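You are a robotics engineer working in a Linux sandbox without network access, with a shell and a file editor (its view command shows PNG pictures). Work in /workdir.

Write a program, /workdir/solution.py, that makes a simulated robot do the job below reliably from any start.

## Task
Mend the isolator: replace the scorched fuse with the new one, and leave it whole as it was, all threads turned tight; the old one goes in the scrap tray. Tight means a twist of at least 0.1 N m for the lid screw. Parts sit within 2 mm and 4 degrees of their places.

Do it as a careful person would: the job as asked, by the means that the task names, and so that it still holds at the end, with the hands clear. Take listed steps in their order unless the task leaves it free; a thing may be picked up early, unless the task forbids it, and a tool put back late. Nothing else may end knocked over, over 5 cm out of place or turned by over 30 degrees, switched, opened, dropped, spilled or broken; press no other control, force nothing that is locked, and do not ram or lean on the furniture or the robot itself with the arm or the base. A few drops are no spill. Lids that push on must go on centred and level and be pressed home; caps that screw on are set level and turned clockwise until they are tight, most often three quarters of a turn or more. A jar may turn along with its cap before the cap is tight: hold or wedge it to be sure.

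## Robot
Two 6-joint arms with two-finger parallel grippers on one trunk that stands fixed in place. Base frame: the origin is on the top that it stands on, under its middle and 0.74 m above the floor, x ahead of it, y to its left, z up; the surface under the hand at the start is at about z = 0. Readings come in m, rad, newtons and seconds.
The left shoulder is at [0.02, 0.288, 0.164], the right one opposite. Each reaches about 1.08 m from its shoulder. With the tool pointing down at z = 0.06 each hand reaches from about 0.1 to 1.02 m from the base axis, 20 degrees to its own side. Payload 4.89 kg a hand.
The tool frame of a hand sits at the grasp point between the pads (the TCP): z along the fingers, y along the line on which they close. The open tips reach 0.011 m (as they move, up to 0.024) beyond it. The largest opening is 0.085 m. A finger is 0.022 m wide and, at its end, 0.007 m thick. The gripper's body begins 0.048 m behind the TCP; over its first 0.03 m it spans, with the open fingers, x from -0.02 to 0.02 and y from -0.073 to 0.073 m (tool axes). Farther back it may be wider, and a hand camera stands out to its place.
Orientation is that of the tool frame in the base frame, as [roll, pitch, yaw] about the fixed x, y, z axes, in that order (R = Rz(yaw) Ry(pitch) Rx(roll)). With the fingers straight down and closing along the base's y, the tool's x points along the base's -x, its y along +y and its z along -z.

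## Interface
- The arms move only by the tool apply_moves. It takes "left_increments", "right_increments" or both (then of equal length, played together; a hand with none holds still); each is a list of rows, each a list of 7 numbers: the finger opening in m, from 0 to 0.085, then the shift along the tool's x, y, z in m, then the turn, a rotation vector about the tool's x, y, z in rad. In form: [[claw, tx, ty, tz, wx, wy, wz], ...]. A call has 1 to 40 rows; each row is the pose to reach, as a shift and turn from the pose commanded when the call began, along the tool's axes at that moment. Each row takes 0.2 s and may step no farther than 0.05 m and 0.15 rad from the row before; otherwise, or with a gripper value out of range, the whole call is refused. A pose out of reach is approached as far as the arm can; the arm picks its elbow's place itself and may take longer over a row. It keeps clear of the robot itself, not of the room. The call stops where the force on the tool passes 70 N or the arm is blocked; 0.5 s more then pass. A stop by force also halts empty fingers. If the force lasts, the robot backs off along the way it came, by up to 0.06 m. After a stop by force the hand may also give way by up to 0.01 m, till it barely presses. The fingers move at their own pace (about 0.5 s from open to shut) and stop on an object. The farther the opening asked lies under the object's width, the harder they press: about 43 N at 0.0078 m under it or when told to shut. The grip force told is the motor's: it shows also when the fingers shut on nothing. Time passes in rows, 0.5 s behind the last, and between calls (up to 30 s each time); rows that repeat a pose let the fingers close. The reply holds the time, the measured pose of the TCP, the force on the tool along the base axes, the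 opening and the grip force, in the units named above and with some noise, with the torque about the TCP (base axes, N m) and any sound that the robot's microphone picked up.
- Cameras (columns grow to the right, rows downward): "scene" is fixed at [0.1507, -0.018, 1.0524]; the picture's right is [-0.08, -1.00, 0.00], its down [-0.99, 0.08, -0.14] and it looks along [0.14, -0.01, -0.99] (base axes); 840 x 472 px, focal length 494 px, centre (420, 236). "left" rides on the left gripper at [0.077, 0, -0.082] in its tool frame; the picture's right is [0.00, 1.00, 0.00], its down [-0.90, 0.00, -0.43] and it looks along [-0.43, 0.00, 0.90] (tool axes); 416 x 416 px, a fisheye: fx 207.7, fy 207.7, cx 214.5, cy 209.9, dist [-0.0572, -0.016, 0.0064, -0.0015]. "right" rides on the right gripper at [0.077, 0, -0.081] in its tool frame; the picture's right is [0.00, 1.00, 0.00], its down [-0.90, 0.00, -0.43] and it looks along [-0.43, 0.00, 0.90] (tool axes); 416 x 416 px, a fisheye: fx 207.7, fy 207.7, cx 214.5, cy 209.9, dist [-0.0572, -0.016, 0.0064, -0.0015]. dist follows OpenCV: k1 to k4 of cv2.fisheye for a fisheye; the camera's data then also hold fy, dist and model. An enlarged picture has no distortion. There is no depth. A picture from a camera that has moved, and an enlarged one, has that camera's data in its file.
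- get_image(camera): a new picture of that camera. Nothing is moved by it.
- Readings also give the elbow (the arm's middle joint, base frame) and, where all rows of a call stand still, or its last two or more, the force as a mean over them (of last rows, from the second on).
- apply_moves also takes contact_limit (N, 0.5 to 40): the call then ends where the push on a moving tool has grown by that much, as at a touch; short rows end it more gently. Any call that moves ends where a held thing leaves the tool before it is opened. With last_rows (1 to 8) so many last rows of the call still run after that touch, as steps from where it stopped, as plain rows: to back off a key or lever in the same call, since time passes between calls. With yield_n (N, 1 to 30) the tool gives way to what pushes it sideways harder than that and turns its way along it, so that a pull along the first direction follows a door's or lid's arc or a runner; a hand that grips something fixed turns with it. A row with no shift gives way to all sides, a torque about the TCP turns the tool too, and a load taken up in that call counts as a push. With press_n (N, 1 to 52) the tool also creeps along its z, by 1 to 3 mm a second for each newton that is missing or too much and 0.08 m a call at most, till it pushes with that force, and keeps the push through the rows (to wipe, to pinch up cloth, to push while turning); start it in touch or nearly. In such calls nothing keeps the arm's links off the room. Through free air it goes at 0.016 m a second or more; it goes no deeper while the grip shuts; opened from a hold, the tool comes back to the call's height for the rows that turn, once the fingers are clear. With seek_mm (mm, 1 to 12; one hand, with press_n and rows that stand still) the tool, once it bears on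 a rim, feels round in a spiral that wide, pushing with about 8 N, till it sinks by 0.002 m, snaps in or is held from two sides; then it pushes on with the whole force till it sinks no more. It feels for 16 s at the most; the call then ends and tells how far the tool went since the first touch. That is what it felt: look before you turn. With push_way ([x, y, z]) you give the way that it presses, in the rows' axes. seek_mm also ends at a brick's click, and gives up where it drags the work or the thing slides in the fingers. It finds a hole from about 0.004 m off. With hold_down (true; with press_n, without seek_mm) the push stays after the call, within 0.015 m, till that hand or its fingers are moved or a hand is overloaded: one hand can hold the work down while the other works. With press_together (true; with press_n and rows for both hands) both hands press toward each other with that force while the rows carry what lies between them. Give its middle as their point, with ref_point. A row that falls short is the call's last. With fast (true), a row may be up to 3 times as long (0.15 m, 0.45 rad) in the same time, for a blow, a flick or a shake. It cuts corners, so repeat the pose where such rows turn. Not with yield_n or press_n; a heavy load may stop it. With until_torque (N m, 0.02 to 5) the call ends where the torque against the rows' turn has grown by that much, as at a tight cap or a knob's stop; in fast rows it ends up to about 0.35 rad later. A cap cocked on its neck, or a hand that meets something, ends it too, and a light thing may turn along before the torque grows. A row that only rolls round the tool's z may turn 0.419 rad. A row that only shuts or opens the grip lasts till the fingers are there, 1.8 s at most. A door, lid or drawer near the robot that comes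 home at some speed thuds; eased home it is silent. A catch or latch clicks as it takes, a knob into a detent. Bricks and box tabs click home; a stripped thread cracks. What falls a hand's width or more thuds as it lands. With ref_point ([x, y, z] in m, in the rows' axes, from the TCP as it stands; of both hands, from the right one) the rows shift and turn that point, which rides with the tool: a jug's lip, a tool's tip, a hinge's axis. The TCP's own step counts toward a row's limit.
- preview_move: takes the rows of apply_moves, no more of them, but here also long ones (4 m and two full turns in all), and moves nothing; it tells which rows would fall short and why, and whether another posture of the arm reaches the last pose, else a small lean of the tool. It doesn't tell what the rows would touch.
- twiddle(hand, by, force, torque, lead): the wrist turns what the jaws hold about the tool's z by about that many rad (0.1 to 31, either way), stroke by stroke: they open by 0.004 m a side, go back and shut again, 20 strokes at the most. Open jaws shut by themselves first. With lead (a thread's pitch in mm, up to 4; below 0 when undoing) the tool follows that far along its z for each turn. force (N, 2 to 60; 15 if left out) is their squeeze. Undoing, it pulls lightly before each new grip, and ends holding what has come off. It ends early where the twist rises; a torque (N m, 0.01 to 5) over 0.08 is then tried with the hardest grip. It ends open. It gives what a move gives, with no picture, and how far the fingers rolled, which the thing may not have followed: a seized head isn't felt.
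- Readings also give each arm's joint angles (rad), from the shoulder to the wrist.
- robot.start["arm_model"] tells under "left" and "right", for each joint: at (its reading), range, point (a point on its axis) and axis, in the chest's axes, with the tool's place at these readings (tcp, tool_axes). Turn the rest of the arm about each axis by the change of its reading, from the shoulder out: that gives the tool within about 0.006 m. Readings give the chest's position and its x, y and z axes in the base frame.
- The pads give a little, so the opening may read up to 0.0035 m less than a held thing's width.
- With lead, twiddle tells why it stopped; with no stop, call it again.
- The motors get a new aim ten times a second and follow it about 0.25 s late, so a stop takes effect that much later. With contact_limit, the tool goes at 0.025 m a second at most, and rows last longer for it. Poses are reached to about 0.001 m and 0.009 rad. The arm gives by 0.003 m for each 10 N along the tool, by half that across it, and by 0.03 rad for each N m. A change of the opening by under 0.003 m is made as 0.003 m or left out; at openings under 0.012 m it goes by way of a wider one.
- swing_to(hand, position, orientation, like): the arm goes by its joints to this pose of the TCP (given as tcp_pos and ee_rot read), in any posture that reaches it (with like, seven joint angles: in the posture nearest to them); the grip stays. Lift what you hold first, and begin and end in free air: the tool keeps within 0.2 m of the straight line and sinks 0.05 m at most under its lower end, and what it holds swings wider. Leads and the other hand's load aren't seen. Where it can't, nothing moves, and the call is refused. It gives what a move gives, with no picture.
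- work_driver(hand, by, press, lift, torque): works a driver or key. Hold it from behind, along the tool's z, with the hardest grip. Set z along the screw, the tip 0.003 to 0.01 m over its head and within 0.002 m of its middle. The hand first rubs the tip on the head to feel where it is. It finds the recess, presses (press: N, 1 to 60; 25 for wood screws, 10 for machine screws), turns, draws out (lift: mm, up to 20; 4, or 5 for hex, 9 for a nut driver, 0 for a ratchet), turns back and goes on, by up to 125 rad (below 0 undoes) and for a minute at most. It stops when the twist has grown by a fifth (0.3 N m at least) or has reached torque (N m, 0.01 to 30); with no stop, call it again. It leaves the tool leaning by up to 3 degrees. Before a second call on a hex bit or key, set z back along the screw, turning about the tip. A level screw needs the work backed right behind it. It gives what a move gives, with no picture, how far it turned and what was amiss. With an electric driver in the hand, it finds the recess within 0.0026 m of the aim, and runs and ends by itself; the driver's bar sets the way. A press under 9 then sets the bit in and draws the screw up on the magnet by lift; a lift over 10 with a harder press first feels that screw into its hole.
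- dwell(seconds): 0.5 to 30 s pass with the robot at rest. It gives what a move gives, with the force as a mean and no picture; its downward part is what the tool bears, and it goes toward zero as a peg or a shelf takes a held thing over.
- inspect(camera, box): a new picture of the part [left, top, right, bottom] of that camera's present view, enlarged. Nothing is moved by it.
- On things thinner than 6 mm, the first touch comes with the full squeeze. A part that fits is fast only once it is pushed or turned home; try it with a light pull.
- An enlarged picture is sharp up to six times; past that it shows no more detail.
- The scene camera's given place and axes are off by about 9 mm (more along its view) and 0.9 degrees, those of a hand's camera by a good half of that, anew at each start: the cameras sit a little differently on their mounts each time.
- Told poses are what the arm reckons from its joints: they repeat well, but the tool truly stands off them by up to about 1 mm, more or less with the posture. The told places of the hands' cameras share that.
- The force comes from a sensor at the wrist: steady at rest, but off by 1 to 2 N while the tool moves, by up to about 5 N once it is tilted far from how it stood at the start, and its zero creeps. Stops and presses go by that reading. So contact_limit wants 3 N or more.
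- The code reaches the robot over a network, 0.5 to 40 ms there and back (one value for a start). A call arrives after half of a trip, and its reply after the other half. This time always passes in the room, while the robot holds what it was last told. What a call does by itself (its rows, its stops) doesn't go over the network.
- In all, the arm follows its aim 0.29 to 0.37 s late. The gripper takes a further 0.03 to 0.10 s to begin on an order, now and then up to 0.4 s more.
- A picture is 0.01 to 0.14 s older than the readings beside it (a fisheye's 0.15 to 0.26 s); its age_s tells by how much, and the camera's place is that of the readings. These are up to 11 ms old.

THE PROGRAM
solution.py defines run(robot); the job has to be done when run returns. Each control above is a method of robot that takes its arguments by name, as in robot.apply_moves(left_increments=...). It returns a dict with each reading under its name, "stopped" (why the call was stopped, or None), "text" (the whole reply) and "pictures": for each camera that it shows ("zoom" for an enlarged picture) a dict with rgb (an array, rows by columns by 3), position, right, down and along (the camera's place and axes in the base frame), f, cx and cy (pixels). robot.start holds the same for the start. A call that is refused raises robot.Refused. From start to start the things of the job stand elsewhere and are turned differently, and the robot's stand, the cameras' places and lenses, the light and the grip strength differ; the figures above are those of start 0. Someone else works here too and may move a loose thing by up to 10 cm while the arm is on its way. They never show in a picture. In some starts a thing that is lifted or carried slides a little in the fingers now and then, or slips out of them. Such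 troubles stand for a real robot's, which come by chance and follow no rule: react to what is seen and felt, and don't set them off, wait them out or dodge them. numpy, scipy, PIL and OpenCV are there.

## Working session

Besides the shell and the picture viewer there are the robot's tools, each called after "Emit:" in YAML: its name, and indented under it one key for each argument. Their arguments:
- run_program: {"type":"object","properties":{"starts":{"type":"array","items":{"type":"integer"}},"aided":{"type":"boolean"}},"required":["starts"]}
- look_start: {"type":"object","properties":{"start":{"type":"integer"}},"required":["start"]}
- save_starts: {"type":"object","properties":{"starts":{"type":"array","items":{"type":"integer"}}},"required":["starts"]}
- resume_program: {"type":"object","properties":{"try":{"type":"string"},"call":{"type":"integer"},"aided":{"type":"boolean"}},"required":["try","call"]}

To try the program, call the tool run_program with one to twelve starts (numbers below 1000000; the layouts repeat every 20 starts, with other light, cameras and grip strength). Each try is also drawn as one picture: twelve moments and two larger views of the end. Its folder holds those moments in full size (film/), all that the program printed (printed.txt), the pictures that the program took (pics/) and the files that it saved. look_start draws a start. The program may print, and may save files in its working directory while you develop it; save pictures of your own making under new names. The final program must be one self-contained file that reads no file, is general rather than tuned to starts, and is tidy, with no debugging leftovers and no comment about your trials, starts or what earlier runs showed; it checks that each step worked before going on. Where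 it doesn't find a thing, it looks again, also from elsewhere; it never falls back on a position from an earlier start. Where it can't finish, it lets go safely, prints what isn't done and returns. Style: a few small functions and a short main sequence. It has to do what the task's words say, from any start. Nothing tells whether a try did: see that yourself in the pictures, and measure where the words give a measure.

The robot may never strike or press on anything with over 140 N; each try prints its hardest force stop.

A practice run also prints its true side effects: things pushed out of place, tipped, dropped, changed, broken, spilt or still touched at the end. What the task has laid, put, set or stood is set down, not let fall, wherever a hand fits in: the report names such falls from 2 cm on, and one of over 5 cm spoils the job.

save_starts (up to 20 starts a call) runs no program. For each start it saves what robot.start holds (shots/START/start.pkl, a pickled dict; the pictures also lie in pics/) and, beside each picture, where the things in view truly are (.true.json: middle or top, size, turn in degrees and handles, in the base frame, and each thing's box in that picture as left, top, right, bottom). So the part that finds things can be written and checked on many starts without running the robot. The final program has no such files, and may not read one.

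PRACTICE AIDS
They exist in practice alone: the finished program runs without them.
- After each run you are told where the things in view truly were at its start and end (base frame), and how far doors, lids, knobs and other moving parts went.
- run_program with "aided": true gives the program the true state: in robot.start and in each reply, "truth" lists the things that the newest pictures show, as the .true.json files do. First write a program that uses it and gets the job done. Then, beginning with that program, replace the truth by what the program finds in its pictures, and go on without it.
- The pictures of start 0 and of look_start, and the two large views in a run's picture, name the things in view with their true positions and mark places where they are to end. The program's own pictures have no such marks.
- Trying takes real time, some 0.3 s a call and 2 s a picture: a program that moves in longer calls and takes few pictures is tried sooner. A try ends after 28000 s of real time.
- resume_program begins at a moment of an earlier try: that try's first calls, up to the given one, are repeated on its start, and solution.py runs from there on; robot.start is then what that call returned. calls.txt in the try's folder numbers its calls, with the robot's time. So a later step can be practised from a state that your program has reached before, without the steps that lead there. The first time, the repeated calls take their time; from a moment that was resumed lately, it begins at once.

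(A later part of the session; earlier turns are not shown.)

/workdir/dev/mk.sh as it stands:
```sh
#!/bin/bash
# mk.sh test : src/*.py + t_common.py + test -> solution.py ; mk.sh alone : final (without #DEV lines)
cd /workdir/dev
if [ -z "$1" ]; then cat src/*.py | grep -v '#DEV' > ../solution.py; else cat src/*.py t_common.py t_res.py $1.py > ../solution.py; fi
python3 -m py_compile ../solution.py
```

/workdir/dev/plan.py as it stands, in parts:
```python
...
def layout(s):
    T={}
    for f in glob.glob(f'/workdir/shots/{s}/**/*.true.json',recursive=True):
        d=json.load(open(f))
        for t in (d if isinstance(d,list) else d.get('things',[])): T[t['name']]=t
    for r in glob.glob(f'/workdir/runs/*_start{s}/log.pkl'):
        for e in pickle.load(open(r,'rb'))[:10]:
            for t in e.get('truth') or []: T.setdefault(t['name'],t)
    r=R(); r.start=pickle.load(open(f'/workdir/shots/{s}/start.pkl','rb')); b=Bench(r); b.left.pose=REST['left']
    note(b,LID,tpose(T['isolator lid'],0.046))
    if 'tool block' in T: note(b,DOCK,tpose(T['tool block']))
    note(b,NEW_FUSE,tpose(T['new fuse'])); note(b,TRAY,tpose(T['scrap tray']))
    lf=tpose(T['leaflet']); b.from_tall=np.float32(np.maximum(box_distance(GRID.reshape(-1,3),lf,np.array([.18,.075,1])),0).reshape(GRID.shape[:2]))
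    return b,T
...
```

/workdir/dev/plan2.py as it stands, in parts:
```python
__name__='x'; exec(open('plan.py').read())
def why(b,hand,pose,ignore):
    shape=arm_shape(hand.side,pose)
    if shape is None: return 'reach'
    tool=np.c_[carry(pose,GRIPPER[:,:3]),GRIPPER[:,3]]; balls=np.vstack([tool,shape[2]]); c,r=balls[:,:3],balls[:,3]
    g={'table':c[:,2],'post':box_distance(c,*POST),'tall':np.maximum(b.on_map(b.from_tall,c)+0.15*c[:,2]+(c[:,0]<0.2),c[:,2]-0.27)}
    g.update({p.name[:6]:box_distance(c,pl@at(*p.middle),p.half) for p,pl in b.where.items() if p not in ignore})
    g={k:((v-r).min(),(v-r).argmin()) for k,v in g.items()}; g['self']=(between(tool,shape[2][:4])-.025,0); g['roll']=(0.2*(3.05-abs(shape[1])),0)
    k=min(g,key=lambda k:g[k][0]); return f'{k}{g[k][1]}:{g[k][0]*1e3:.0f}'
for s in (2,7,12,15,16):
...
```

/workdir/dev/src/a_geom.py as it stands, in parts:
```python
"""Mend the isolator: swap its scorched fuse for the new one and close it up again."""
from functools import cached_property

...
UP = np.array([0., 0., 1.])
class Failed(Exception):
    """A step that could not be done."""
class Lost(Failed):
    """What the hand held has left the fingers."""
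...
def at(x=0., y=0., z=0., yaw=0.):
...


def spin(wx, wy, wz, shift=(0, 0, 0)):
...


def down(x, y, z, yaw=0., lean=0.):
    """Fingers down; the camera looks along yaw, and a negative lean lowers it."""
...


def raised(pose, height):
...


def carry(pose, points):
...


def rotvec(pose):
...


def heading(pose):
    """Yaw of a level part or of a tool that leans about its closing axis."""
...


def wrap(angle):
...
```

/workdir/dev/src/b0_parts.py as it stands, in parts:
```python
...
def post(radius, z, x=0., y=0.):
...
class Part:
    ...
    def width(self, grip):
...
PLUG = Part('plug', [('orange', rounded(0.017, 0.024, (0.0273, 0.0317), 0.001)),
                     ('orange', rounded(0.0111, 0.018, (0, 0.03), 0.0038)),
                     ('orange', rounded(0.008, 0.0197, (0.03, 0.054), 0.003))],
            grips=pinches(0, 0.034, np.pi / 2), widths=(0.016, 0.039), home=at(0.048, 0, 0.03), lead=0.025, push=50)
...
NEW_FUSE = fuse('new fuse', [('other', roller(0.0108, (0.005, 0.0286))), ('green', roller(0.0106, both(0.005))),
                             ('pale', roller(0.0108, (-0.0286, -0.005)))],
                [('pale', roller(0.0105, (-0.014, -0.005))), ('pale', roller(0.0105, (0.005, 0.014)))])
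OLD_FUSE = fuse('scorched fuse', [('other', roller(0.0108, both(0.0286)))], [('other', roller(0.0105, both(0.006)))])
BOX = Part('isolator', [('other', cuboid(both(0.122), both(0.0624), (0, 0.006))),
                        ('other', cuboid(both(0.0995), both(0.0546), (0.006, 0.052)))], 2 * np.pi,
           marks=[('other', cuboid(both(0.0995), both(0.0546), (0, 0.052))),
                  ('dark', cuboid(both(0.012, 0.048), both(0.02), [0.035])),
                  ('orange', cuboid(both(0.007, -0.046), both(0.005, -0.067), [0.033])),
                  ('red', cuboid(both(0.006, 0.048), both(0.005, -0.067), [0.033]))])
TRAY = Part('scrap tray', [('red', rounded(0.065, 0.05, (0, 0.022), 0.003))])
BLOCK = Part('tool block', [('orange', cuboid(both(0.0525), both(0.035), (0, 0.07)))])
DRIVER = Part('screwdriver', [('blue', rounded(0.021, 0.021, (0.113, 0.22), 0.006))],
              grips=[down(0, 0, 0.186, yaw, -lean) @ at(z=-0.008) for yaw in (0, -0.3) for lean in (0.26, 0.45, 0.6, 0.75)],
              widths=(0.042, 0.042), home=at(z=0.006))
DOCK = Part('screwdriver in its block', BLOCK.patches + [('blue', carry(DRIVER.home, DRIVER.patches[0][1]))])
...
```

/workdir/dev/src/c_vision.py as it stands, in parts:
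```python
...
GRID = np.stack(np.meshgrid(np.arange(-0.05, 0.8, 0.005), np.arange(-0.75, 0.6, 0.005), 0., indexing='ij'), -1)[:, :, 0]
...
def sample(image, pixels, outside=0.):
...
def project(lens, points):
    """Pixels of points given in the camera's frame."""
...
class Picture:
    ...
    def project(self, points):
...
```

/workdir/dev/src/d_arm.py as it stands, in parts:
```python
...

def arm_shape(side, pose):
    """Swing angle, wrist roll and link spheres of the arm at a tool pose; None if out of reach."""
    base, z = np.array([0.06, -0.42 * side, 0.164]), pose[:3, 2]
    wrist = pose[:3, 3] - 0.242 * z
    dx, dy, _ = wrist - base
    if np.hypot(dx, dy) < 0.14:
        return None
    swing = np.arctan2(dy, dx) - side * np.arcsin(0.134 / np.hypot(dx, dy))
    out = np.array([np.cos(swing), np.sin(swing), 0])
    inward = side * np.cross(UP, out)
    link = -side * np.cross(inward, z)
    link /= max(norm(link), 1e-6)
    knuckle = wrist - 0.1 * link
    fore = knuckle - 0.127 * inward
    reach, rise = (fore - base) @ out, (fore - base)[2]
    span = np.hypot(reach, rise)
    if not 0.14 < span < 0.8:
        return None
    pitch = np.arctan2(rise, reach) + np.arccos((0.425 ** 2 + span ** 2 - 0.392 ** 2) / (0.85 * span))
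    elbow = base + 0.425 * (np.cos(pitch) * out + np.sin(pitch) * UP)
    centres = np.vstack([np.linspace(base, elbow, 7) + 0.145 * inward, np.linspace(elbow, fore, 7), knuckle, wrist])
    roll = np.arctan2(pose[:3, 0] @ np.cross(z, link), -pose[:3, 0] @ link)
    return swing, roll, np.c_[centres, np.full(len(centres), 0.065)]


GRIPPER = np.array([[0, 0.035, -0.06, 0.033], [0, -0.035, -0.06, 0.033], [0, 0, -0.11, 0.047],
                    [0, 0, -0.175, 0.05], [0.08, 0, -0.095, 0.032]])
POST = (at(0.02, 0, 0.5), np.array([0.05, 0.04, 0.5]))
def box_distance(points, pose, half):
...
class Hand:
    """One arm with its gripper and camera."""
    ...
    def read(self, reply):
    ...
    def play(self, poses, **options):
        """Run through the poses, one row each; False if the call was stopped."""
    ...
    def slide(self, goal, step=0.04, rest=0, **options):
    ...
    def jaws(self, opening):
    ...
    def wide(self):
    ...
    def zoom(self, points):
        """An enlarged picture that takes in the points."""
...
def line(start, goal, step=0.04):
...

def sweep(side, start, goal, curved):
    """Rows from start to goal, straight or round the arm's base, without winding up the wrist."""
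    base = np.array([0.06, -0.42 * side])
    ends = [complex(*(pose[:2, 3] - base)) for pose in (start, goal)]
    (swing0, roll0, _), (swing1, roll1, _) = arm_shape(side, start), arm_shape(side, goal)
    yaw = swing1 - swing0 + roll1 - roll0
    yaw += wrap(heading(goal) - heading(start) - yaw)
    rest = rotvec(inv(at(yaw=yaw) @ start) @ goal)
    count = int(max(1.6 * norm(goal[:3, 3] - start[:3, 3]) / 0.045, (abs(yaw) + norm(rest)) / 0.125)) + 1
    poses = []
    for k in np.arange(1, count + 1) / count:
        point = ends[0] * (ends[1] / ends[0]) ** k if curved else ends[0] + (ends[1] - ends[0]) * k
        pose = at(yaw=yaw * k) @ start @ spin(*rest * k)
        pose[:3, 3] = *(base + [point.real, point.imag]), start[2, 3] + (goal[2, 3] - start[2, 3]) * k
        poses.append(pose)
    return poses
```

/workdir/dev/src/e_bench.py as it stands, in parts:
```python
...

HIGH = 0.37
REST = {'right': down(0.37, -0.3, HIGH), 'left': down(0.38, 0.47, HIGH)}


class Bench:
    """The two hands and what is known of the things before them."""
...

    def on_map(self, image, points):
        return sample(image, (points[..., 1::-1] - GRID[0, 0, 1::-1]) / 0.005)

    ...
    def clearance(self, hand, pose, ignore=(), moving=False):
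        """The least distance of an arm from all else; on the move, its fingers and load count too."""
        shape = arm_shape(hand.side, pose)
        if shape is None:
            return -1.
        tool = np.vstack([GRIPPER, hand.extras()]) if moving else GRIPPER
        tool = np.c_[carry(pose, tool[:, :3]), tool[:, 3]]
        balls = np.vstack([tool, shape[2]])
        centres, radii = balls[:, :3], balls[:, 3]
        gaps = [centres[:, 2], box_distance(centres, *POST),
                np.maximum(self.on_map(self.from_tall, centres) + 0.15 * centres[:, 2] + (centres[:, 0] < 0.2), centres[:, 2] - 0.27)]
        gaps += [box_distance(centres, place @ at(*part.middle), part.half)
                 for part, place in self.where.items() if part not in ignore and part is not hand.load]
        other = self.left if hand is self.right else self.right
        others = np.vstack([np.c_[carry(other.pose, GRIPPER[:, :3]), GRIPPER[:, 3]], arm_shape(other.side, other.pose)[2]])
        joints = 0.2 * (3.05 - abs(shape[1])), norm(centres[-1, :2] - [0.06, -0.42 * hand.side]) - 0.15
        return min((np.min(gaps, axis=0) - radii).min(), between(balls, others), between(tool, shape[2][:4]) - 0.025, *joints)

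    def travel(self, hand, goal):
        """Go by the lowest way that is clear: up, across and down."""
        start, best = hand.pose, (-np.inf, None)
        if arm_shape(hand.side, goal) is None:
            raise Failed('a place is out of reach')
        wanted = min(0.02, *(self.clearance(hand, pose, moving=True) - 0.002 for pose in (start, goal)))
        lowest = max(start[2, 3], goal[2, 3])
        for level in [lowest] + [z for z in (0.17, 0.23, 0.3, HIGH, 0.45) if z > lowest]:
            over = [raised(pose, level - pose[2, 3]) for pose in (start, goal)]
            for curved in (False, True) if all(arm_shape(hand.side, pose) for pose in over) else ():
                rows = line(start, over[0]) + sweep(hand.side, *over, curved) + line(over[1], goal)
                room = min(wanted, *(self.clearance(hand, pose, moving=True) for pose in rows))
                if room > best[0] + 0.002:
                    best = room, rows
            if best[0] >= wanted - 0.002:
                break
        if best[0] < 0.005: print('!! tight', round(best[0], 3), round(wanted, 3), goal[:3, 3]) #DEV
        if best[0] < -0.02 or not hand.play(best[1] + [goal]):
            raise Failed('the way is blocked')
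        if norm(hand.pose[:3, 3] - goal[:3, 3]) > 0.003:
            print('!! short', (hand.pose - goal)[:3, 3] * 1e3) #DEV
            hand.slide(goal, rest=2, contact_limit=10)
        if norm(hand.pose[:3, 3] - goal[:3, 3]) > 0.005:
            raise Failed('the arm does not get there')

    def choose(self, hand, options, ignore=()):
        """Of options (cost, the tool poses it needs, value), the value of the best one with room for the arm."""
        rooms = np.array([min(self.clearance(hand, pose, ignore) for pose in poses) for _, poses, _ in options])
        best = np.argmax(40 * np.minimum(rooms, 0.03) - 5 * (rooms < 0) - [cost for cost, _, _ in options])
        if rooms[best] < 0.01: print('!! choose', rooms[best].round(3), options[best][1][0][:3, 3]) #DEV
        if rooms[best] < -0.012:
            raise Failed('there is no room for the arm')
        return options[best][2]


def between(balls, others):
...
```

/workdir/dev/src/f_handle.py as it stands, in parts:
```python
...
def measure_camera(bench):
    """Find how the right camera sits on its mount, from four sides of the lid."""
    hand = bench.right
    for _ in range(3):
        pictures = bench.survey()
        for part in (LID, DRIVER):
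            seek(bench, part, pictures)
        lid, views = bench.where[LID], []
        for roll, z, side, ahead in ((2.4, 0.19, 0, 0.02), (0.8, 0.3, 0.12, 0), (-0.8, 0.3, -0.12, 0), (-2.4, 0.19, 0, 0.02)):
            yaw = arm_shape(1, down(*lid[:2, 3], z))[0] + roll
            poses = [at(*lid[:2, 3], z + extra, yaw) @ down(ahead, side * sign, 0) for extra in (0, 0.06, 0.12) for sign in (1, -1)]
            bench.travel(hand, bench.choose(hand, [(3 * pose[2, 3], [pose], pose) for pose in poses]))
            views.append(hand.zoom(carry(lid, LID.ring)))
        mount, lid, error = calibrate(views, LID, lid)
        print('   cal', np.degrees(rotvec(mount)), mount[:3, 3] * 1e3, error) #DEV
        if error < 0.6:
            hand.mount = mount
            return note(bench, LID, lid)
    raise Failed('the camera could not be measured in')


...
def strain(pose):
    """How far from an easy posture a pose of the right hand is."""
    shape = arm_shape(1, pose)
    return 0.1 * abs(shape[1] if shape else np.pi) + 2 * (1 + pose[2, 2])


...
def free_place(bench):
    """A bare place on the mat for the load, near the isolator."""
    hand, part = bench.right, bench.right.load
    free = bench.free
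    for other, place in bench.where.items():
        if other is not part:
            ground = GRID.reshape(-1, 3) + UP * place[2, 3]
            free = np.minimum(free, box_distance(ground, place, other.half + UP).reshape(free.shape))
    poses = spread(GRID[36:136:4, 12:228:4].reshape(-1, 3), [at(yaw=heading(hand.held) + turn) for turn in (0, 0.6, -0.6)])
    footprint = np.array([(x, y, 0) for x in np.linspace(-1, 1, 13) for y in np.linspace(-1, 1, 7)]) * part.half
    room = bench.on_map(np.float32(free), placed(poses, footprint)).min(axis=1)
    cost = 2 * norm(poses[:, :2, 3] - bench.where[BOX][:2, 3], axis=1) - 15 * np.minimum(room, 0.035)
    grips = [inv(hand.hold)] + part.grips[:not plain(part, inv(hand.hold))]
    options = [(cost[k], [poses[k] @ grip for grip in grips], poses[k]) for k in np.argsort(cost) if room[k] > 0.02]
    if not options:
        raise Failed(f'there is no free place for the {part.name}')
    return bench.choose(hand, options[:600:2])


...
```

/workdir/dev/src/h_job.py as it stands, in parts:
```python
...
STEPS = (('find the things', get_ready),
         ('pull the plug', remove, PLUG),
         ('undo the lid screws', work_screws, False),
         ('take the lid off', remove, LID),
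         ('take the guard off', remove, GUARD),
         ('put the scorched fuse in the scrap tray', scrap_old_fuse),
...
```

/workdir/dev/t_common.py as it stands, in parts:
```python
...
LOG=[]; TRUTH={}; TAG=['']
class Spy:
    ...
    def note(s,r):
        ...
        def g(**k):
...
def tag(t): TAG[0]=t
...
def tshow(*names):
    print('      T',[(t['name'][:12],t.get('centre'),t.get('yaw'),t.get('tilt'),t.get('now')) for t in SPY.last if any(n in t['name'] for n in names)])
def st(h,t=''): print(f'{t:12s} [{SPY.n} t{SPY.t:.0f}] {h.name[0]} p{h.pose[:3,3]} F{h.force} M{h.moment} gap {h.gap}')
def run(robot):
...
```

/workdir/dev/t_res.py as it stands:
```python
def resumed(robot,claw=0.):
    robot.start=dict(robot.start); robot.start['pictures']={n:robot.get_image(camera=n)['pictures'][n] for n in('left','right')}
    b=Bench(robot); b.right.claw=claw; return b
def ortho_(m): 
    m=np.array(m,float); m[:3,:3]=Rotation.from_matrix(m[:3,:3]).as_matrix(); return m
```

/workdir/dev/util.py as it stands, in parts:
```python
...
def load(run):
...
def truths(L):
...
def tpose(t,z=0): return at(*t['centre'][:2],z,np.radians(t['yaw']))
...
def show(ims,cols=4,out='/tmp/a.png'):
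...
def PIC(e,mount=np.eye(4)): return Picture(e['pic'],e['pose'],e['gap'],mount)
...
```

View /tmp/a.png

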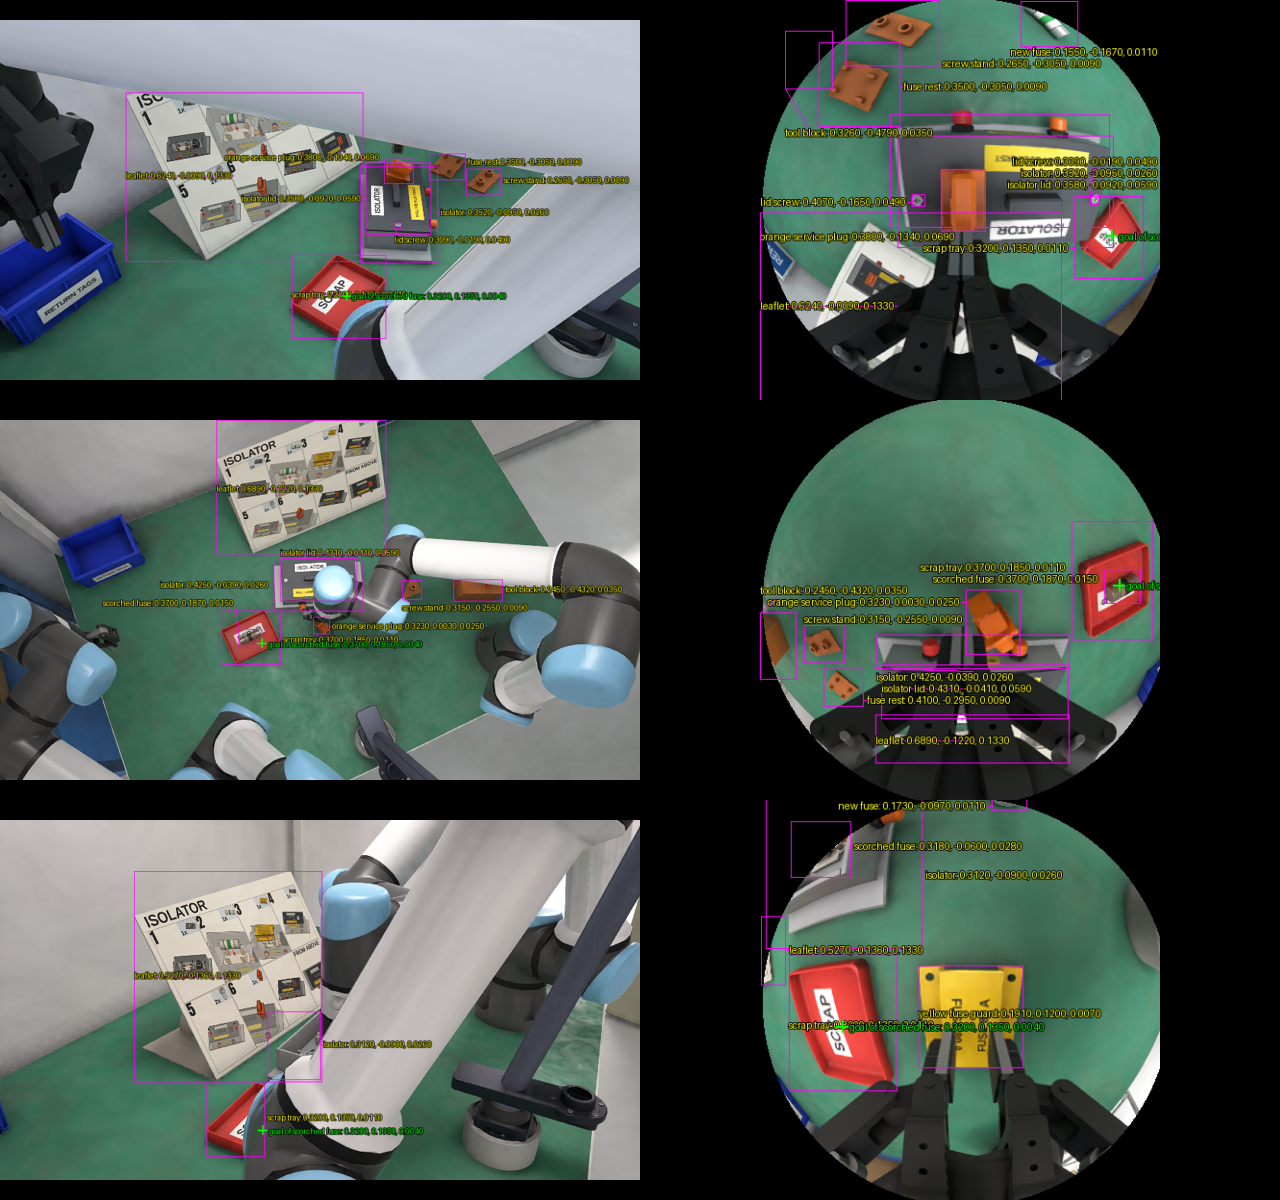

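```bash
cd /workdir/dev && cat > p4.py <<'EOF'
exec(open('util.py').read())
L=load('031_start16'); T=truths(L); W=[e for e in L if e['pic'].get('model')=='fisheye'][3:6]
lf=tpose(T['leaflet']); ims=[]
for e in W:
    p=PIC(e,e['mount']); im=cv2.resize(p.data['rgb'],None,fx=1.5,fy=1.5)
    for back,c in((0.07,(255,0,0)),(0.134,(255,0,255)),(0.193,(0,0,255))):
        for sx in(-1,1):
            u=p.project(carry(lf,[sx*0.21,-0.0965+back,0.265]))*1.5; cv2.circle(im,tuple(int(v) for v in u),4,c,-1)
    for sx in(-1,1):
        u=p.project(carry(lf,[sx*0.21,-0.0965,0]))*1.5; cv2.circle(im,tuple(int(v) for v in u),4,(255,255,0),-1)
    ims.append(im)
show(ims[::2],2)
EOF
python3 p4.py
```

```text
(no output)
```

View /tmp/a.png

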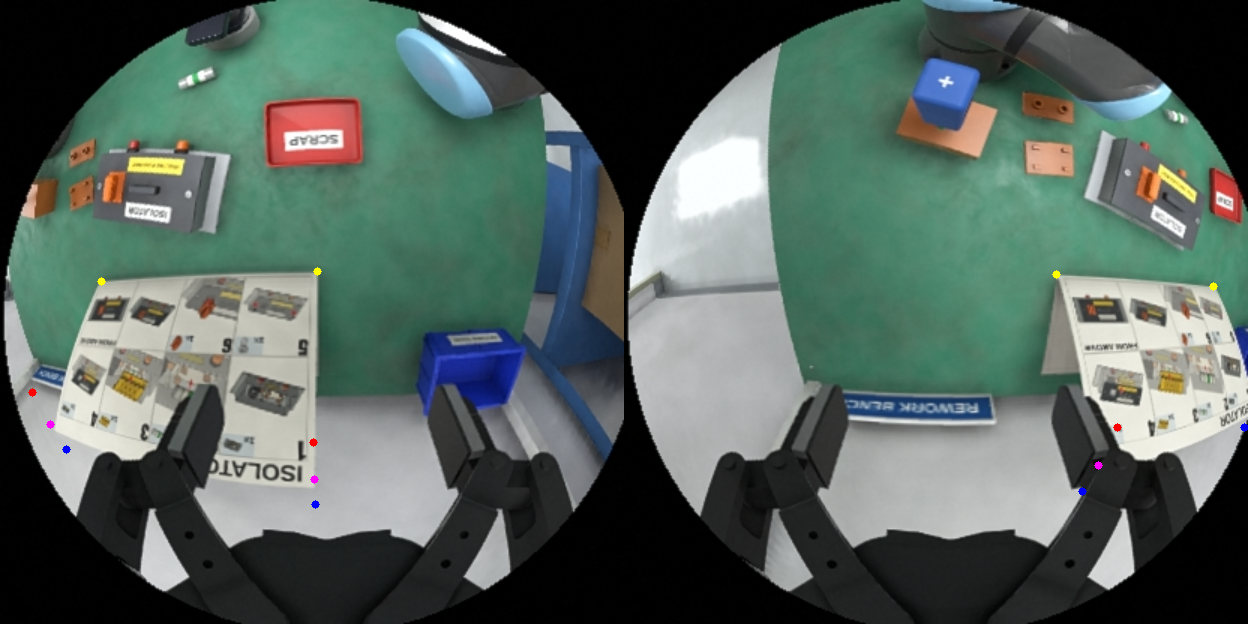

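```bash
cd /workdir/dev && cp -r src src_031 && python3 - <<'EOF'
import re
p='src/d_arm.py'; s=open(p).read()
i=s.index('def sweep(')
s=s[:i]+'''def sweep(side, start, goal, bulge):
    """Rows from start to goal that take the wrist straight (bulge None) or round the arm's base, without winding it up."""
    base = np.array([0.06, -0.42 * side])
    ends = [complex(*(carry(pose, WRIST)[:2] - base)) for pose in (start, goal)]
    (swing0, roll0, _), (swing1, roll1, _) = arm_shape(side, start), arm_shape(side, goal)
    yaw = swing1 - swing0 + roll1 - roll0
    yaw += wrap(heading(goal) - heading(start) - yaw)
    rest = rotvec(inv(at(yaw=yaw) @ start) @ goal)
    count = int(max((1.3 * abs(ends[1] - ends[0]) + 2 * (bulge or 0)) / 0.045, (abs(yaw) + norm(rest)) / 0.125)) + 1
    poses = []
    for k in np.arange(1, count + 1) / count:
        point = ends[0] + (ends[1] - ends[0]) * k
        if bulge is not None:
            point = ends[0] * (ends[1] / ends[0]) ** k
            point *= 1 + bulge * np.sin(np.pi * k) / abs(point)
        pose = at(z=(goal[2, 3] - start[2, 3]) * k, yaw=yaw * k) @ start @ spin(*rest * k)
        poses.append(at(*(base + [point.real, point.imag] - carry(pose, WRIST)[:2])) @ pose)
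    return poses
'''
s=s.replace('''def arm_shape(side, pose):''','''WRIST = (0, 0, -0.242)


def arm_shape(side, pose):''').replace("wrist = pose[:3, 3] - 0.242 * z","wrist = carry(pose, WRIST)")
open(p,'w').write(s)
p='src/e_bench.py'; s=open(p).read()
s=s.replace("""        gaps = [centres[:, 2], box_distance(centres, *POST),
                np.maximum(self.on_map(self.from_tall, centres) + 0.15 * centres[:, 2] + (centres[:, 0] < 0.2), centres[:, 2] - 0.27)]
""","""        from_leaflet = self.on_map(self.from_tall, centres - np.outer(centres[:, 2], LEAFLET_LEAN), 1.)
        gaps = [centres[:, 2], box_distance(centres, *POST), np.maximum(from_leaflet, centres[:, 2] - 0.27)]
""")
s=s.replace("""    def on_map(self, image, points):
        return sample(image, (points[..., 1::-1] - GRID[0, 0, 1::-1]) / 0.005)""","""    def on_map(self, image, points, outside=0.):
        return sample(image, (points[..., 1::-1] - GRID[0, 0, 1::-1]) / 0.005, outside)""")
s=s.replace("HIGH = 0.37\n","HIGH = 0.37\nLEAFLET_LEAN = (0.4, 0, 0)\n")
s=s.replace("for curved in (False, True) if","for bulge in (None, 0, 0.06, 0.15) if").replace("*over, curved)","*over, bulge)")
s=s.replace("""                    best = room, rows
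            if best[0] >= wanted - 0.002:
                break
""","""                    best = room, rows
                if best[0] >= wanted - 0.002:
                    break
            if best[0] >= wanted - 0.002:
                break
""")
open(p,'w').write(s)
EOF
sed -i 's/np.array(\[.18,.075,1\])/np.array([.213,.1,1])/' plan.py
sed -i "s/np.maximum(b.on_map(b.from_tall,c)+0.15\*c\[:,2\]+(c\[:,0\]<0.2),c\[:,2\]-0.27)/np.maximum(b.on_map(b.from_tall,c-np.outer(c[:,2],LEAFLET_LEAN),1.),c[:,2]-0.27)/" plan2.py
cat > dry.py <<'EOF'
import sys,time
ARGS=sys.argv[1:]
__name__='x'; exec(open('plan.py').read()); exec(open('plan2.py').read().split('for s in')[0].split('\n',1)[1])
def caller(n=6): 
    f=sys._getframe(1); out=[]
    while f: out.append(f.f_code.co_name); f=f.f_back
    return out
WORST=[]; CUR={}
def fplay(self,poses,**o):
    names=caller(); b=CUR['b']
    poses=[pose for pair in zip([self.pose]+poses,poses) for pose in line(*pair,0.047)]; CUR['rows']+=len(poses)
    ign=() if 'travel' in names else [CUR.get('part'),*( [BOX,*b.fitted] if self is b.left or self.load or CUR.get('part') in b.fitted else [])]+([BLOCK] if self.load is DRIVER or CUR.get('part') is DRIVER else [])+([TRAY] if self.load is OLD_FUSE else [])
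    if 'set_way' not in names or 'travel' in names:
      for p in poses:
        c=b.clearance(self,p,ign,moving='travel' in names)
        if c<0.004: WORST.append((round(c*1e3),CUR['step'],[n for n in names if n not in('fplay','slide','caller')][0],why(b,self,p,list(ign)+[self.load])))
    self.pose=poses[-1]; self.stopped=None; self.gap=self.load.width(inv(self.hold)) if self.load else self.claw
    if 'grasp' in names and self.claw==0: self.gap=CUR['part'].width(inv(b.where[CUR['part']])@self.pose)
    up=[n for n in names if n not in('fplay','slide','caller')][0]
    if 'contact_limit' in o:
        if up=='hold_down': self.pose=raised(self.pose,0.012); self.stopped='x'
        if up=='find_tip': self.pose=raised(self.pose,0.01); self.stopped='x'
        if up=='take' and CUR['part'] in(PLUG,OLD_FUSE): self.pose=raised(self.pose,-0.018); self.stopped='x'
        if up=='lower' and o['contact_limit']==4: self.pose=raised(self.pose,0.004); self.stopped='x'
    if 'press_n' in o or up=='set_way': self.heard+=' snap click'
    return not self.stopped
Hand.play=fplay; Hand.gauge=lambda s:None; Hand.wide=lambda s:None; Hand.zoom=lambda s,p:type('P',(),dict(cover=lambda *a:0))()
def _to(s,part,hold): s.load,s.hold=part,hold
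Hand.take_on=_to; sight=lambda b,p:True; run_screw=lambda *a:True; fit=lambda pic,pa,place,slack,reach=0:place(0*slack)
_grasp=grasp
def grasp(b,part): CUR['part']=part; return _grasp(b,part)
def job(s,seed=None):
    b,T=layout(s); CUR.update(b=b,rows=0); WORST.clear(); b.right.pose=down(0.37,-0.45,HIGH)
    G=GRID.reshape(-1,3); free=np.min([box_distance(G,tpose(T[n]),np.r_[np.array(T[n]['size'][:2])/2,1]) for n in T if n in('leaflet','fuse rest','screw stand','return tags','blue bin')]+[norm(G[:,:2]-c,axis=1)-0.08 for c in([0.06,-0.42],[0.06,0.42],[0.02,0])]+[T['leaflet']['centre'][0]+0.1-G[:,0],G[:,1]+0.66],axis=0)
    b.free=np.float32(free.reshape(GRID.shape[:2]).clip(0)); note_=''
    if seed is not None:
        rng=np.random.default_rng(seed*100+s); part=[NEW_FUSE,NEW_FUSE,TRAY,BLOCK,BOX][seed%5]
        for _ in range(200):
            a=rng.random()*6.3; d=0.04+0.06*rng.random(); pl=at(d*np.cos(a),d*np.sin(a))@b.where[part]
            pts=carry(pl,np.array([(x,y,0) for x in np.linspace(-1,1,7) for y in np.linspace(-1,1,5)])*part.half)
            if b.on_map(b.free,pts).min()>0.02 and min(box_distance(pts,b.where[o],o.half+UP).min() for o in(NEW_FUSE,TRAY,BLOCK,BOX) if o is not part)>0.025:
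                note(b,DOCK if part is BLOCK else part,pl); note_=f'{part.name} {pl[:2,3]}'; break
    res='ok'; t=time.time()
    try:
        for name,step,*a in STEPS[1:]: CUR['step']=name[:18]; step(b,*a)
        b.travel(b.right,REST['right'])
    except Failed as e: res=f'FAIL {CUR["step"]}: {e}'
    w={}
    for c,*k in sorted(WORST,reverse=True): w[tuple(k[:2])]=(c,k[2])
    print(s,note_,res,CUR['rows'],f'{time.time()-t:.0f}s',sorted([(v[0],k[0],k[1],v[1]) for k,v in w.items()])[:3],flush=True)
if ARGS:
  for seed in ([None] if len(ARGS)<2 else eval(ARGS[1])):
    for s in eval(ARGS[0]): job(s,seed)
EOF
(python3 dry.py 'range(0,20,2)' > /tmp/d0 2>&1 &) ; python3 dry.py 'range(1,20,2)'; sleep 5; cat /tmp/d0
```

```text
1  ok 1441 2s []
3  ok 1489 2s []
5  ok 1410 2s []
7  FAIL put the scorched f: the way is blocked 620 1s []
9  ok 1457 2s []
11  ok 1500 2s []
13  ok 1372 2s []
15  ok 1466 3s []
17  ok 1504 2s []
19  ok 1491 2s []
0  ok 1366 2s []
2  ok 1427 2s []
4  ok 1510 2s []
6  ok 1409 2s []
8  ok 1460 2s []
10  ok 1382 2s [(-1000, 'take the lid off', 'lower', 'reach')]
12  ok 1393 2s []
14  ok 1407 2s []
16  ok 1522 3s []
18  ok 1374 2s []
```

```bash
cd /workdir/dev && cat >> dry.py <<'EOF'
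EOF
python3 - <<'EOF'
s=open('/workdir/dev/dry.py').read()
s=s.replace("""    except Failed as e: res=f'FAIL {CUR["step"]}: {e}'""","""    except Failed as e:
        res=f'FAIL {CUR["step"]}: {e}'; tb=e.__traceback__; fs=[]
        while tb: fs.append(tb.tb_frame); tb=tb.tb_next
        res+=str([f.f_code.co_name for f in fs[2:]]); v=fs[-1].f_locals
        if fs[-1].f_code.co_name=='travel' and v['best'][1]:
            h=v['hand']; cs=[b.clearance(h,p,moving=True) for p in v['best'][1]]; k=int(np.argmin(cs)); res+=f" {h.name} {v['start'][:3,3]} {v['goal'][:3,3]} {k}/{len(cs)} {cs[k]:.3f} {why(b,h,v['best'][1][k],[h.load])} want {v['wanted']:.3f}"
""")
s=s.replace("why(b,self,p,list(ign)+[self.load])))","why(b,self,p,list(ign)+[self.load])+str(p[:3,3].round(2))))")
open('/workdir/dev/dry.py','w').write(s)
EOF
python3 dry.py '[7,10]'; (python3 dry.py 'range(0,20,2)' 'range(10)' > /tmp/d0 2>&1 &) ; python3 dry.py 'range(1,20,2)' 'range(10)' > /tmp/d1; sleep 20; cat /tmp/d0 /tmp/d1 | grep -v 's \[\]$\|ok.*\[\]$' | cut -c1-330;  cat /tmp/d0 /tmp/d1 | wc -l
```

```text
7  FAIL put the scorched f: the way is blocked['take', 'hold_down', 'travel'] 620 1s []
10  ok 1382 2s [(-1000, 'take the lid off', 'lower', 'reach[ 0.13 -0.2   0.03]')]
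0 scrap tray [0.4198 0.1945] ok 1359 3s [(-4, 'put the lid back', 'travel', 'post19:84[0.25 0.2  0.15]')]
14 scrap tray [0.374  0.1716] ok 1428 3s [(-7, 'put the lid back', 'travel', 'post19:59[0.23 0.18 0.15]'), (2, 'take the lid off', 'travel', 'post19:59[0.23 0.18 0.13]')]
18 scrap tray [0.3998 0.2319] ok 1384 3s [(1, 'put the lid back', 'travel', 'post19:85[0.25 0.2  0.15]')]
10 tool block [ 0.2014 -0.5377] ok 1394 2s [(-1000, 'take the lid off', 'lower', 'reach[ 0.13 -0.2   0.03]')]
14 tool block [ 0.3227 -0.5056] ok 1457 3s [(1, 'put the lid back', 'travel', 'post19:17[0.19 0.16 0.15]')]
14 isolator [ 0.276  -0.0958] ok 1406 3s [(2, 'press the new fuse', 'grasp', 'isolat1:2[ 0.17 -0.1   0.03]'), (2, 'press the new fuse', 'jaws', 'isolat1:2[ 0.17 -0.1   0.03]')]
18 isolator [0.2256 0.0179] ok 1433 2s [(-1000, 'take the lid off', 'lower', 'reach[ 0.12 -0.2   0.03]')]
10 new fuse [ 0.4633 -0.1924] ok 1390 2s [(-1000, 'take the lid off', 'lower', 'reach[ 0.13 -0.2   0.03]')]
16 new fuse [ 0.1706 -0.0031] ok 1412 2s [(1, 'press the new fuse', 'grasp', 'post19:1[ 0.17 -0.    0.03]'), (1, 'press the new fuse', 'jaws', 'post19:1[ 0.17 -0.    0.03]'), (1, 'press the new fuse', 'settle', 'post19:1[ 0.17 -0.    0.06]')]
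10 new fuse [ 0.4073 -0.2022] ok 1424 2s [(-1000, 'take the lid off', 'lower', 'reach[ 0.13 -0.2   0.03]')]
14 new fuse [ 0.2136 -0.0753] ok 1400 2s [(2, 'press the new fuse', 'grasp', 'isolat1:2[ 0.21 -0.08  0.03]'), (2, 'press the new fuse', 'jaws', 'isolat1:2[ 0.21 -0.08  0.03]')]
2 scrap tray [0.3571 0.1707] ok 1392 2s [(0, 'put the lid back', 'travel', 'post19:34[0.21 0.16 0.15]')]
10 scrap tray [0.3254 0.1801] ok 1384 2s [(-1000, 'take the lid off', 'lower', 'reach[ 0.13 -0.2   0.03]')]
14 scrap tray [0.3433 0.2207] ok 1423 3s [(0, 'put the lid back', 'travel', 'post19:34[0.21 0.16 0.15]')]
18 scrap tray [0.4024 0.1285] ok 1398 3s [(1, 'put the lid back', 'travel', 'post19:85[0.25 0.2  0.15]')]
2 tool block [ 0.3926 -0.4409] ok 1404 4s [(-18, 'take the guard off', 'travel', 'screwd1:-18[ 0.33 -0.41  0.17]'), (-17, 'put the lid back', 'travel', 'post11:-17[ 0.27 -0.52  0.18]'), (-12, 'take the lid off', 'travel', 'screwd1:-12[ 0.32 -0.44  0.13]')]
10 tool block [ 0.1993 -0.4838] ok 1394 2s [(-1000, 'take the lid off', 'lower', 'reach[ 0.13 -0.2   0.03]')]
14 isolator [ 0.2815 -0.1177] ok 1414 3s [(3, 'press the new fuse', 'grasp', 'isolat1:3[ 0.17 -0.1   0.03]'), (3, 'press the new fuse', 'jaws', 'isolat1:3[ 0.17 -0.1   0.03]')]
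15 new fuse [ 0.3783 -0.3736] FAIL press the new fuse: the way is blocked['visit', 'travel'] 814 2s [(-1000, 'press the new fuse', 'release', 'reach[0.47 0.22 0.07]')]
19 new fuse [ 0.08   -0.2158] ok 1600 3s [(-1000, 'press the new fuse', 'release', 'reach[ 0.09 -0.11  0.05]')]
19 scrap tray [0.2341 0.2228] ok 1421 2s [(0, 'put the scorched f', 'release', 'post11:62[0.23 0.22 0.1 ]'), (0, 'put the scorched f', 'travel', 'post11:58[0.23 0.22 0.09]'), (1, 'put the scorched f', 'lower', 'post11:56[0.23 0.22 0.09]')]
7 isolator [ 0.2228 -0.1306] FAIL put the scorched f: the way is blocked['take', 'hold_down', 'travel'] 636 1s [(-4, 'pull the plug', 'hold_down', 'post19:24[ 0.2  -0.11  0.1 ]'), (-4, 'pull the plug', 'press', 'post19:24[ 0.2  -0.11  0.09]'), (-4, 'pull the plug', 'withdraw_left', 'post19:24[ 0.2  -0.11  0.12]')]
200
```

```bash
cd /workdir/dev && python3 - <<'EOF'
p='src/d_arm.py'; s=open(p).read()
s=s.replace('''    """Swing angle, wrist roll and link spheres of the arm at a tool pose; None if out of reach."""''','''    """Swing angle, wrist roll, link spheres and the joints' leeway (as a length) at a tool pose; None if out of reach."""''')
s=s.replace("""    return swing, roll, np.c_[centres, np.full(len(centres), 0.065)]
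""","""    leeway = min(0.2 * (3.05 - abs(roll)), np.hypot(dx, dy) - 0.15, span - 0.14, 0.8 - span)
    return Shape(swing, roll, np.c_[centres, np.full(len(centres), 0.065)], leeway)
""")
s=s.replace("WRIST = (0, 0, -0.242)\n","WRIST = (0, 0, -0.242)\nShape = namedtuple('Shape', 'swing roll balls leeway')\n")
s=s.replace("""    (swing0, roll0, _), (swing1, roll1, _) = arm_shape(side, start), arm_shape(side, goal)
    yaw = swing1 - swing0 + roll1 - roll0
""","""    yaw = sum(arm_shape(side, goal)[:2]) - sum(arm_shape(side, start)[:2])
""")
open(p,'w').write(s)
p='src/a_geom.py'; s=open(p).read()
s=s.replace("from functools","from collections import namedtuple\nfrom functools")
open(p,'w').write(s)
p='src/e_bench.py'; s=open(p).read()
s=s.replace("""        joints = 0.2 * (3.05 - abs(shape[1])), norm(centres[-1, :2] - [0.06, -0.42 * hand.side]) - 0.15
""","").replace("*joints)","shape.leeway)").replace("shape[2]","shape.balls").replace("other.pose)[2]","other.pose).balls")
i=s.index("    def travel("); j=s.index("    def choose(")
s=s[:i]+'''    def ways(self, hand, goal):
        """Lists of rows to the goal: up to some level, across and down."""
        for level in (0, 0.12, 0.17, 0.23, 0.3, HIGH, 0.45):
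            over = [raised(pose, max(0, level - pose[2, 3])) for pose in (hand.pose, goal)]
            if all(arm_shape(hand.side, pose) for pose in over) and not 0 < level <= min(hand.pose[2, 3], goal[2, 3]):
                for bulge in (None, 0, 0.06, 0.15):
                    yield line(hand.pose, over[0]) + sweep(hand.side, *over, bulge) + line(over[1], goal)

    def travel(self, hand, goal):
        """Go by the shortest way that leaves room."""
        best = np.inf, -1, []
        for rows in sorted(self.ways(hand, goal), key=len):
            if len(rows) < best[0]:
                rooms = np.array([self.clearance(hand, pose, moving=True) for pose in rows])
                best = min(best, (len(rows) + (np.maximum(0.025 - rooms, 0) ** 2).sum() / 0.004 ** 2, rooms.min(), rows), key=lambda way: way[0])
        _, room, rows = best
        if room < 0.005: print('!! tight', round(room, 3), goal[:3, 3]) #DEV
        if room < -0.02 or not hand.play(rows + [goal]):
            raise Failed('the way is blocked')
        if norm(hand.pose[:3, 3] - goal[:3, 3]) > 0.003:
            print('!! short', (hand.pose - goal)[:3, 3] * 1e3) #DEV
            hand.slide(goal, rest=2, contact_limit=10)
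        if norm(hand.pose[:3, 3] - goal[:3, 3]) > 0.005:
            raise Failed('the arm does not get there')

'''+s[j:]
s=s.replace("rooms[best] < -0.012","rooms[best] < -0.008")
open(p,'w').write(s)
p='src/f_handle.py'; s=open(p).read()
s=s.replace("[poses[k] @ grip for grip in grips], poses[k])","[poses[k] @ grip @ at(z=-back) for grip in grips for back in (0, 0.11)], poses[k])").replace("options[:600:2]","options[:900:3]")
s=s.replace("abs(shape[1] if shape","abs(shape.roll if shape").replace("down(*lid[:2, 3], z))[0]","down(*lid[:2, 3], z)).swing")
open(p,'w').write(s)
s=open('dry.py').read()
s=s.replace("v['best'][1]","v['rows']").replace("{v['start'][:3,3]}","{h.pose[:3,3]}").replace(" want {v['wanted']:.3f}","")
open('dry.py','w').write(s)
s=open('plan2.py').read()
s=s.replace("g['roll']=(0.2*(3.05-abs(shape[1])),0)","g['joint']=(shape[3],0); other=b.left if hand is b.right else b.right; g['other']=(between(balls,np.vstack([np.c_[carry(other.pose, GRIPPER[:, :3]), GRIPPER[:, 3]], arm_shape(other.side, other.pose)[2]])),0)")
open('plan2.py','w').write(s)
EOF
cat > dryall.sh <<'EOF'
python3 dry.py 'range(0,20,2)' "$1" > /tmp/d0 2>&1 & python3 dry.py 'range(1,20,2)' "$1" > /tmp/d1 2>&1; wait; cat /tmp/d0 /tmp/d1 | grep -v 'ok.*\[\]$' | cut -c1-300;  cat /tmp/d0 /tmp/d1 | wc -l
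EOF
time bash dryall.sh '[None,0,1,2,3,4,5]'; head -5 /tmp/d0
```

```text
16 scrap tray [0.1746 0.1956] FAIL put the scorched f: there is no room for the arm['visit', '<lambda>', 'inside', 'best_place', 'choose'] 702 3s []
8 isolator [ 0.0858 -0.1621] FAIL take the lid off: the way is blocked['park', 'lower', 'travel'] right [ 0.0947 -0.1574  0.134 ] [0.2146 0.1589 0.095 ] 7/12 -0.023 post19:-20 499 2s []
14 isolator [ 0.276  -0.0958] ok 1372 5s [(2, 'press the new fuse', 'grasp', 'isolat1:2[ 0.17 -0.1   0.03]'), (2, 'press the new fuse', 'jaws', 'isolat1:2[ 0.17 -0.1   0.03]')]
16 new fuse [ 0.1706 -0.0031] ok 1370 5s [(1, 'press the new fuse', 'grasp', 'post19:1[ 0.17 -0.    0.03]'), (1, 'press the new fuse', 'jaws', 'post19:1[ 0.17 -0.    0.03]'), (1, 'press the new fuse', 'settle', 'post19:1[ 0.17 -0.    0.06]')]
19 new fuse [ 0.08   -0.2158] ok 1568 7s [(-1000, 'press the new fuse', 'release', 'reach[ 0.09 -0.11  0.05]'), (2, 'press the new fuse', 'lower', 'joint0:2[ 0.11 -0.1   0.05]'), (2, 'press the new fuse', 'settle', 'joint0:2[ 0.11 -0.1   0.04]')]
19 scrap tray [0.2341 0.2228] ok 1391 5s [(0, 'put the scorched f', 'release', 'other0:-0[0.23 0.22 0.1 ]'), (0, 'put the scorched f', 'travel', 'other0:0[0.23 0.22 0.09]'), (1, 'press the new fuse', 'travel', 'other0:1[0.23 0.22 0.12]')]
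5 new fuse [ 0.2044 -0.2327] ok 1372 4s [(1, 'press the new fuse', 'grasp', 'joint0:1[ 0.2  -0.23  0.03]'), (1, 'press the new fuse', 'jaws', 'joint0:1[ 0.2  -0.23  0.03]')]
15 new fuse [ 0.5147 -0.3787] FAIL press the new fuse: there is no room for the arm['take', 'grasp', 'grasp', 'visit', '<lambda>', 'best_grip', 'choose'] 712 2s []
140
0  ok 1329 4s []
2  ok 1396 5s []
4  ok 1469 5s []
6  ok 1367 5s []
8  ok 1402 4s []
real	5m50.220s
user	11m16.924s
sys	0m2.639s
```

```bash
cd /workdir/dev && python3 - <<'EOF'
import pickle
K={s:tuple(pickle.load(open(f'/workdir/shots/{s}/start.pkl','rb'))['left_tcp_pos'][:2]) for s in range(20)}
open('t_drop.py','w').write('''
KEYS=%r
def which(robot): return min(KEYS,key=lambda s:norm(np.array(KEYS[s])-robot.start['left_tcp_pos'][:2]))
def callers():
    f=sys._getframe(1); out=[]
    while f: out.append(f.f_code.co_name); f=f.f_back
    return out
DROPS=[]; RNG=np.random.default_rng()
_play=Hand.play
def _dplay(s,poses,**o):
    """DROPS: (step, part name, window, height of the foot at which it is let go)"""
    if s.load and DROPS and DROPS[0][0] in TAG[0] and DROPS[0][1]==s.load.name:
        _,_,win,h=DROPS[0]; names=callers(); zs=[(p@s.hold)[2,3] for p in [s.pose]+poses]
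        k=None
        if win=='lift' and 'take' in names and zs[-1]>h>zs[0]-0.02 and zs[-1]>zs[0]: k=raised(s.pose,h-zs[0])
        if win=='lower' and ('lower' in names or 'find_tip' in names) and 'travel' not in names and zs[-1]<h: k=raised(s.pose,h-zs[0])
        if win=='carry' and 'travel' in names: k=poses[min(h,len(poses)-1)]; _play(s,poses[:h])
        if k is not None:
            DROPS.pop(0); _play(s,[k,k]); part=s.load; s.load=None; s.claw=min(0.085,s.gap+0.012); d=RNG.choice([-1,1])*RNG.uniform(0.004,0.012); w=RNG.uniform(-0.06,0.06)
            _play(s,[k@spin(0,w*j,0,(d*j,0,0)) for j in (1,2)]+[k@spin(0,w*2,0,(d*2,0,-0.015))]); s.load=part; s.claw=0
            print('!! DROP',part.name,win,h,round(d,4)); raise Lost(f'the {part.name} slipped')
    return _play(s,poses,**o)
Hand.play=_dplay
''' % K)
open('t6.py','w').write(open('t_drop.py').read()+'''
PLAN={0:('pull','plug','lift',0.07),1:('pull','plug','lower',0.045),2:('lid off','lid','lift',0.09),3:('lid off','lid','lower',0.05),
 4:('guard off','guard','lift',0.075),5:('scrap','scorched fuse','lift',0.065),6:('scrap','scorched fuse','lower',0.055),
 7:('new fuse','new fuse','lift',0.05),8:('new fuse','new fuse','lower',0.065),9:('undo','screwdriver','lift',0.055),10:('undo','screwdriver','lower',0.08),11:('pull','plug','carry',1)}
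def main(robot):
    b=Bench(robot); DROPS.append(PLAN[which(robot)%12]); h=b.right
    try:
        for index,(name,step,*args) in enumerate(STEPS):
            print('==',name,SPY.n,round(SPY.t)); tag(name); step(b,*args)
    except Lost:
        part,last=h.load,h.held; h.load=None; b.where.pop(part,None); b.fitted.discard(part); tag('fallen')
        h.slide(h.pose@at(z=-0.06)); h.jaws(0.085); centre=at(*last[:2,3],0.02); z=0.3 if part is DRIVER else 0.17
        for roll in (1.7,0,-1.7):
            yaw=arm_shape(1,down(*last[:2,3],z)).swing+roll
            poses=[down(*last[:2,3],z+extra,yaw+t) for extra in (0,0.05,0.1) for t in (0,0.4,-0.4)]
            b.travel(h,b.choose(h,[(3*p[2,3],[p],p) for p in poses]))
            h.zoom(carry(centre,post(norm(part.half)+0.04,(0,0.03)))); LOG[-1].update(kind='fallen',part=part.name,last=last,where={p.name:w for p,w in b.where.items()})
            h.wide(); LOG[-1].update(kind='fallenwide',part=part.name,last=last)
        tshow(part.name.split()[-1],'lid screw')
''')
EOF
./mk.sh t6
```

```text
(no output)
```

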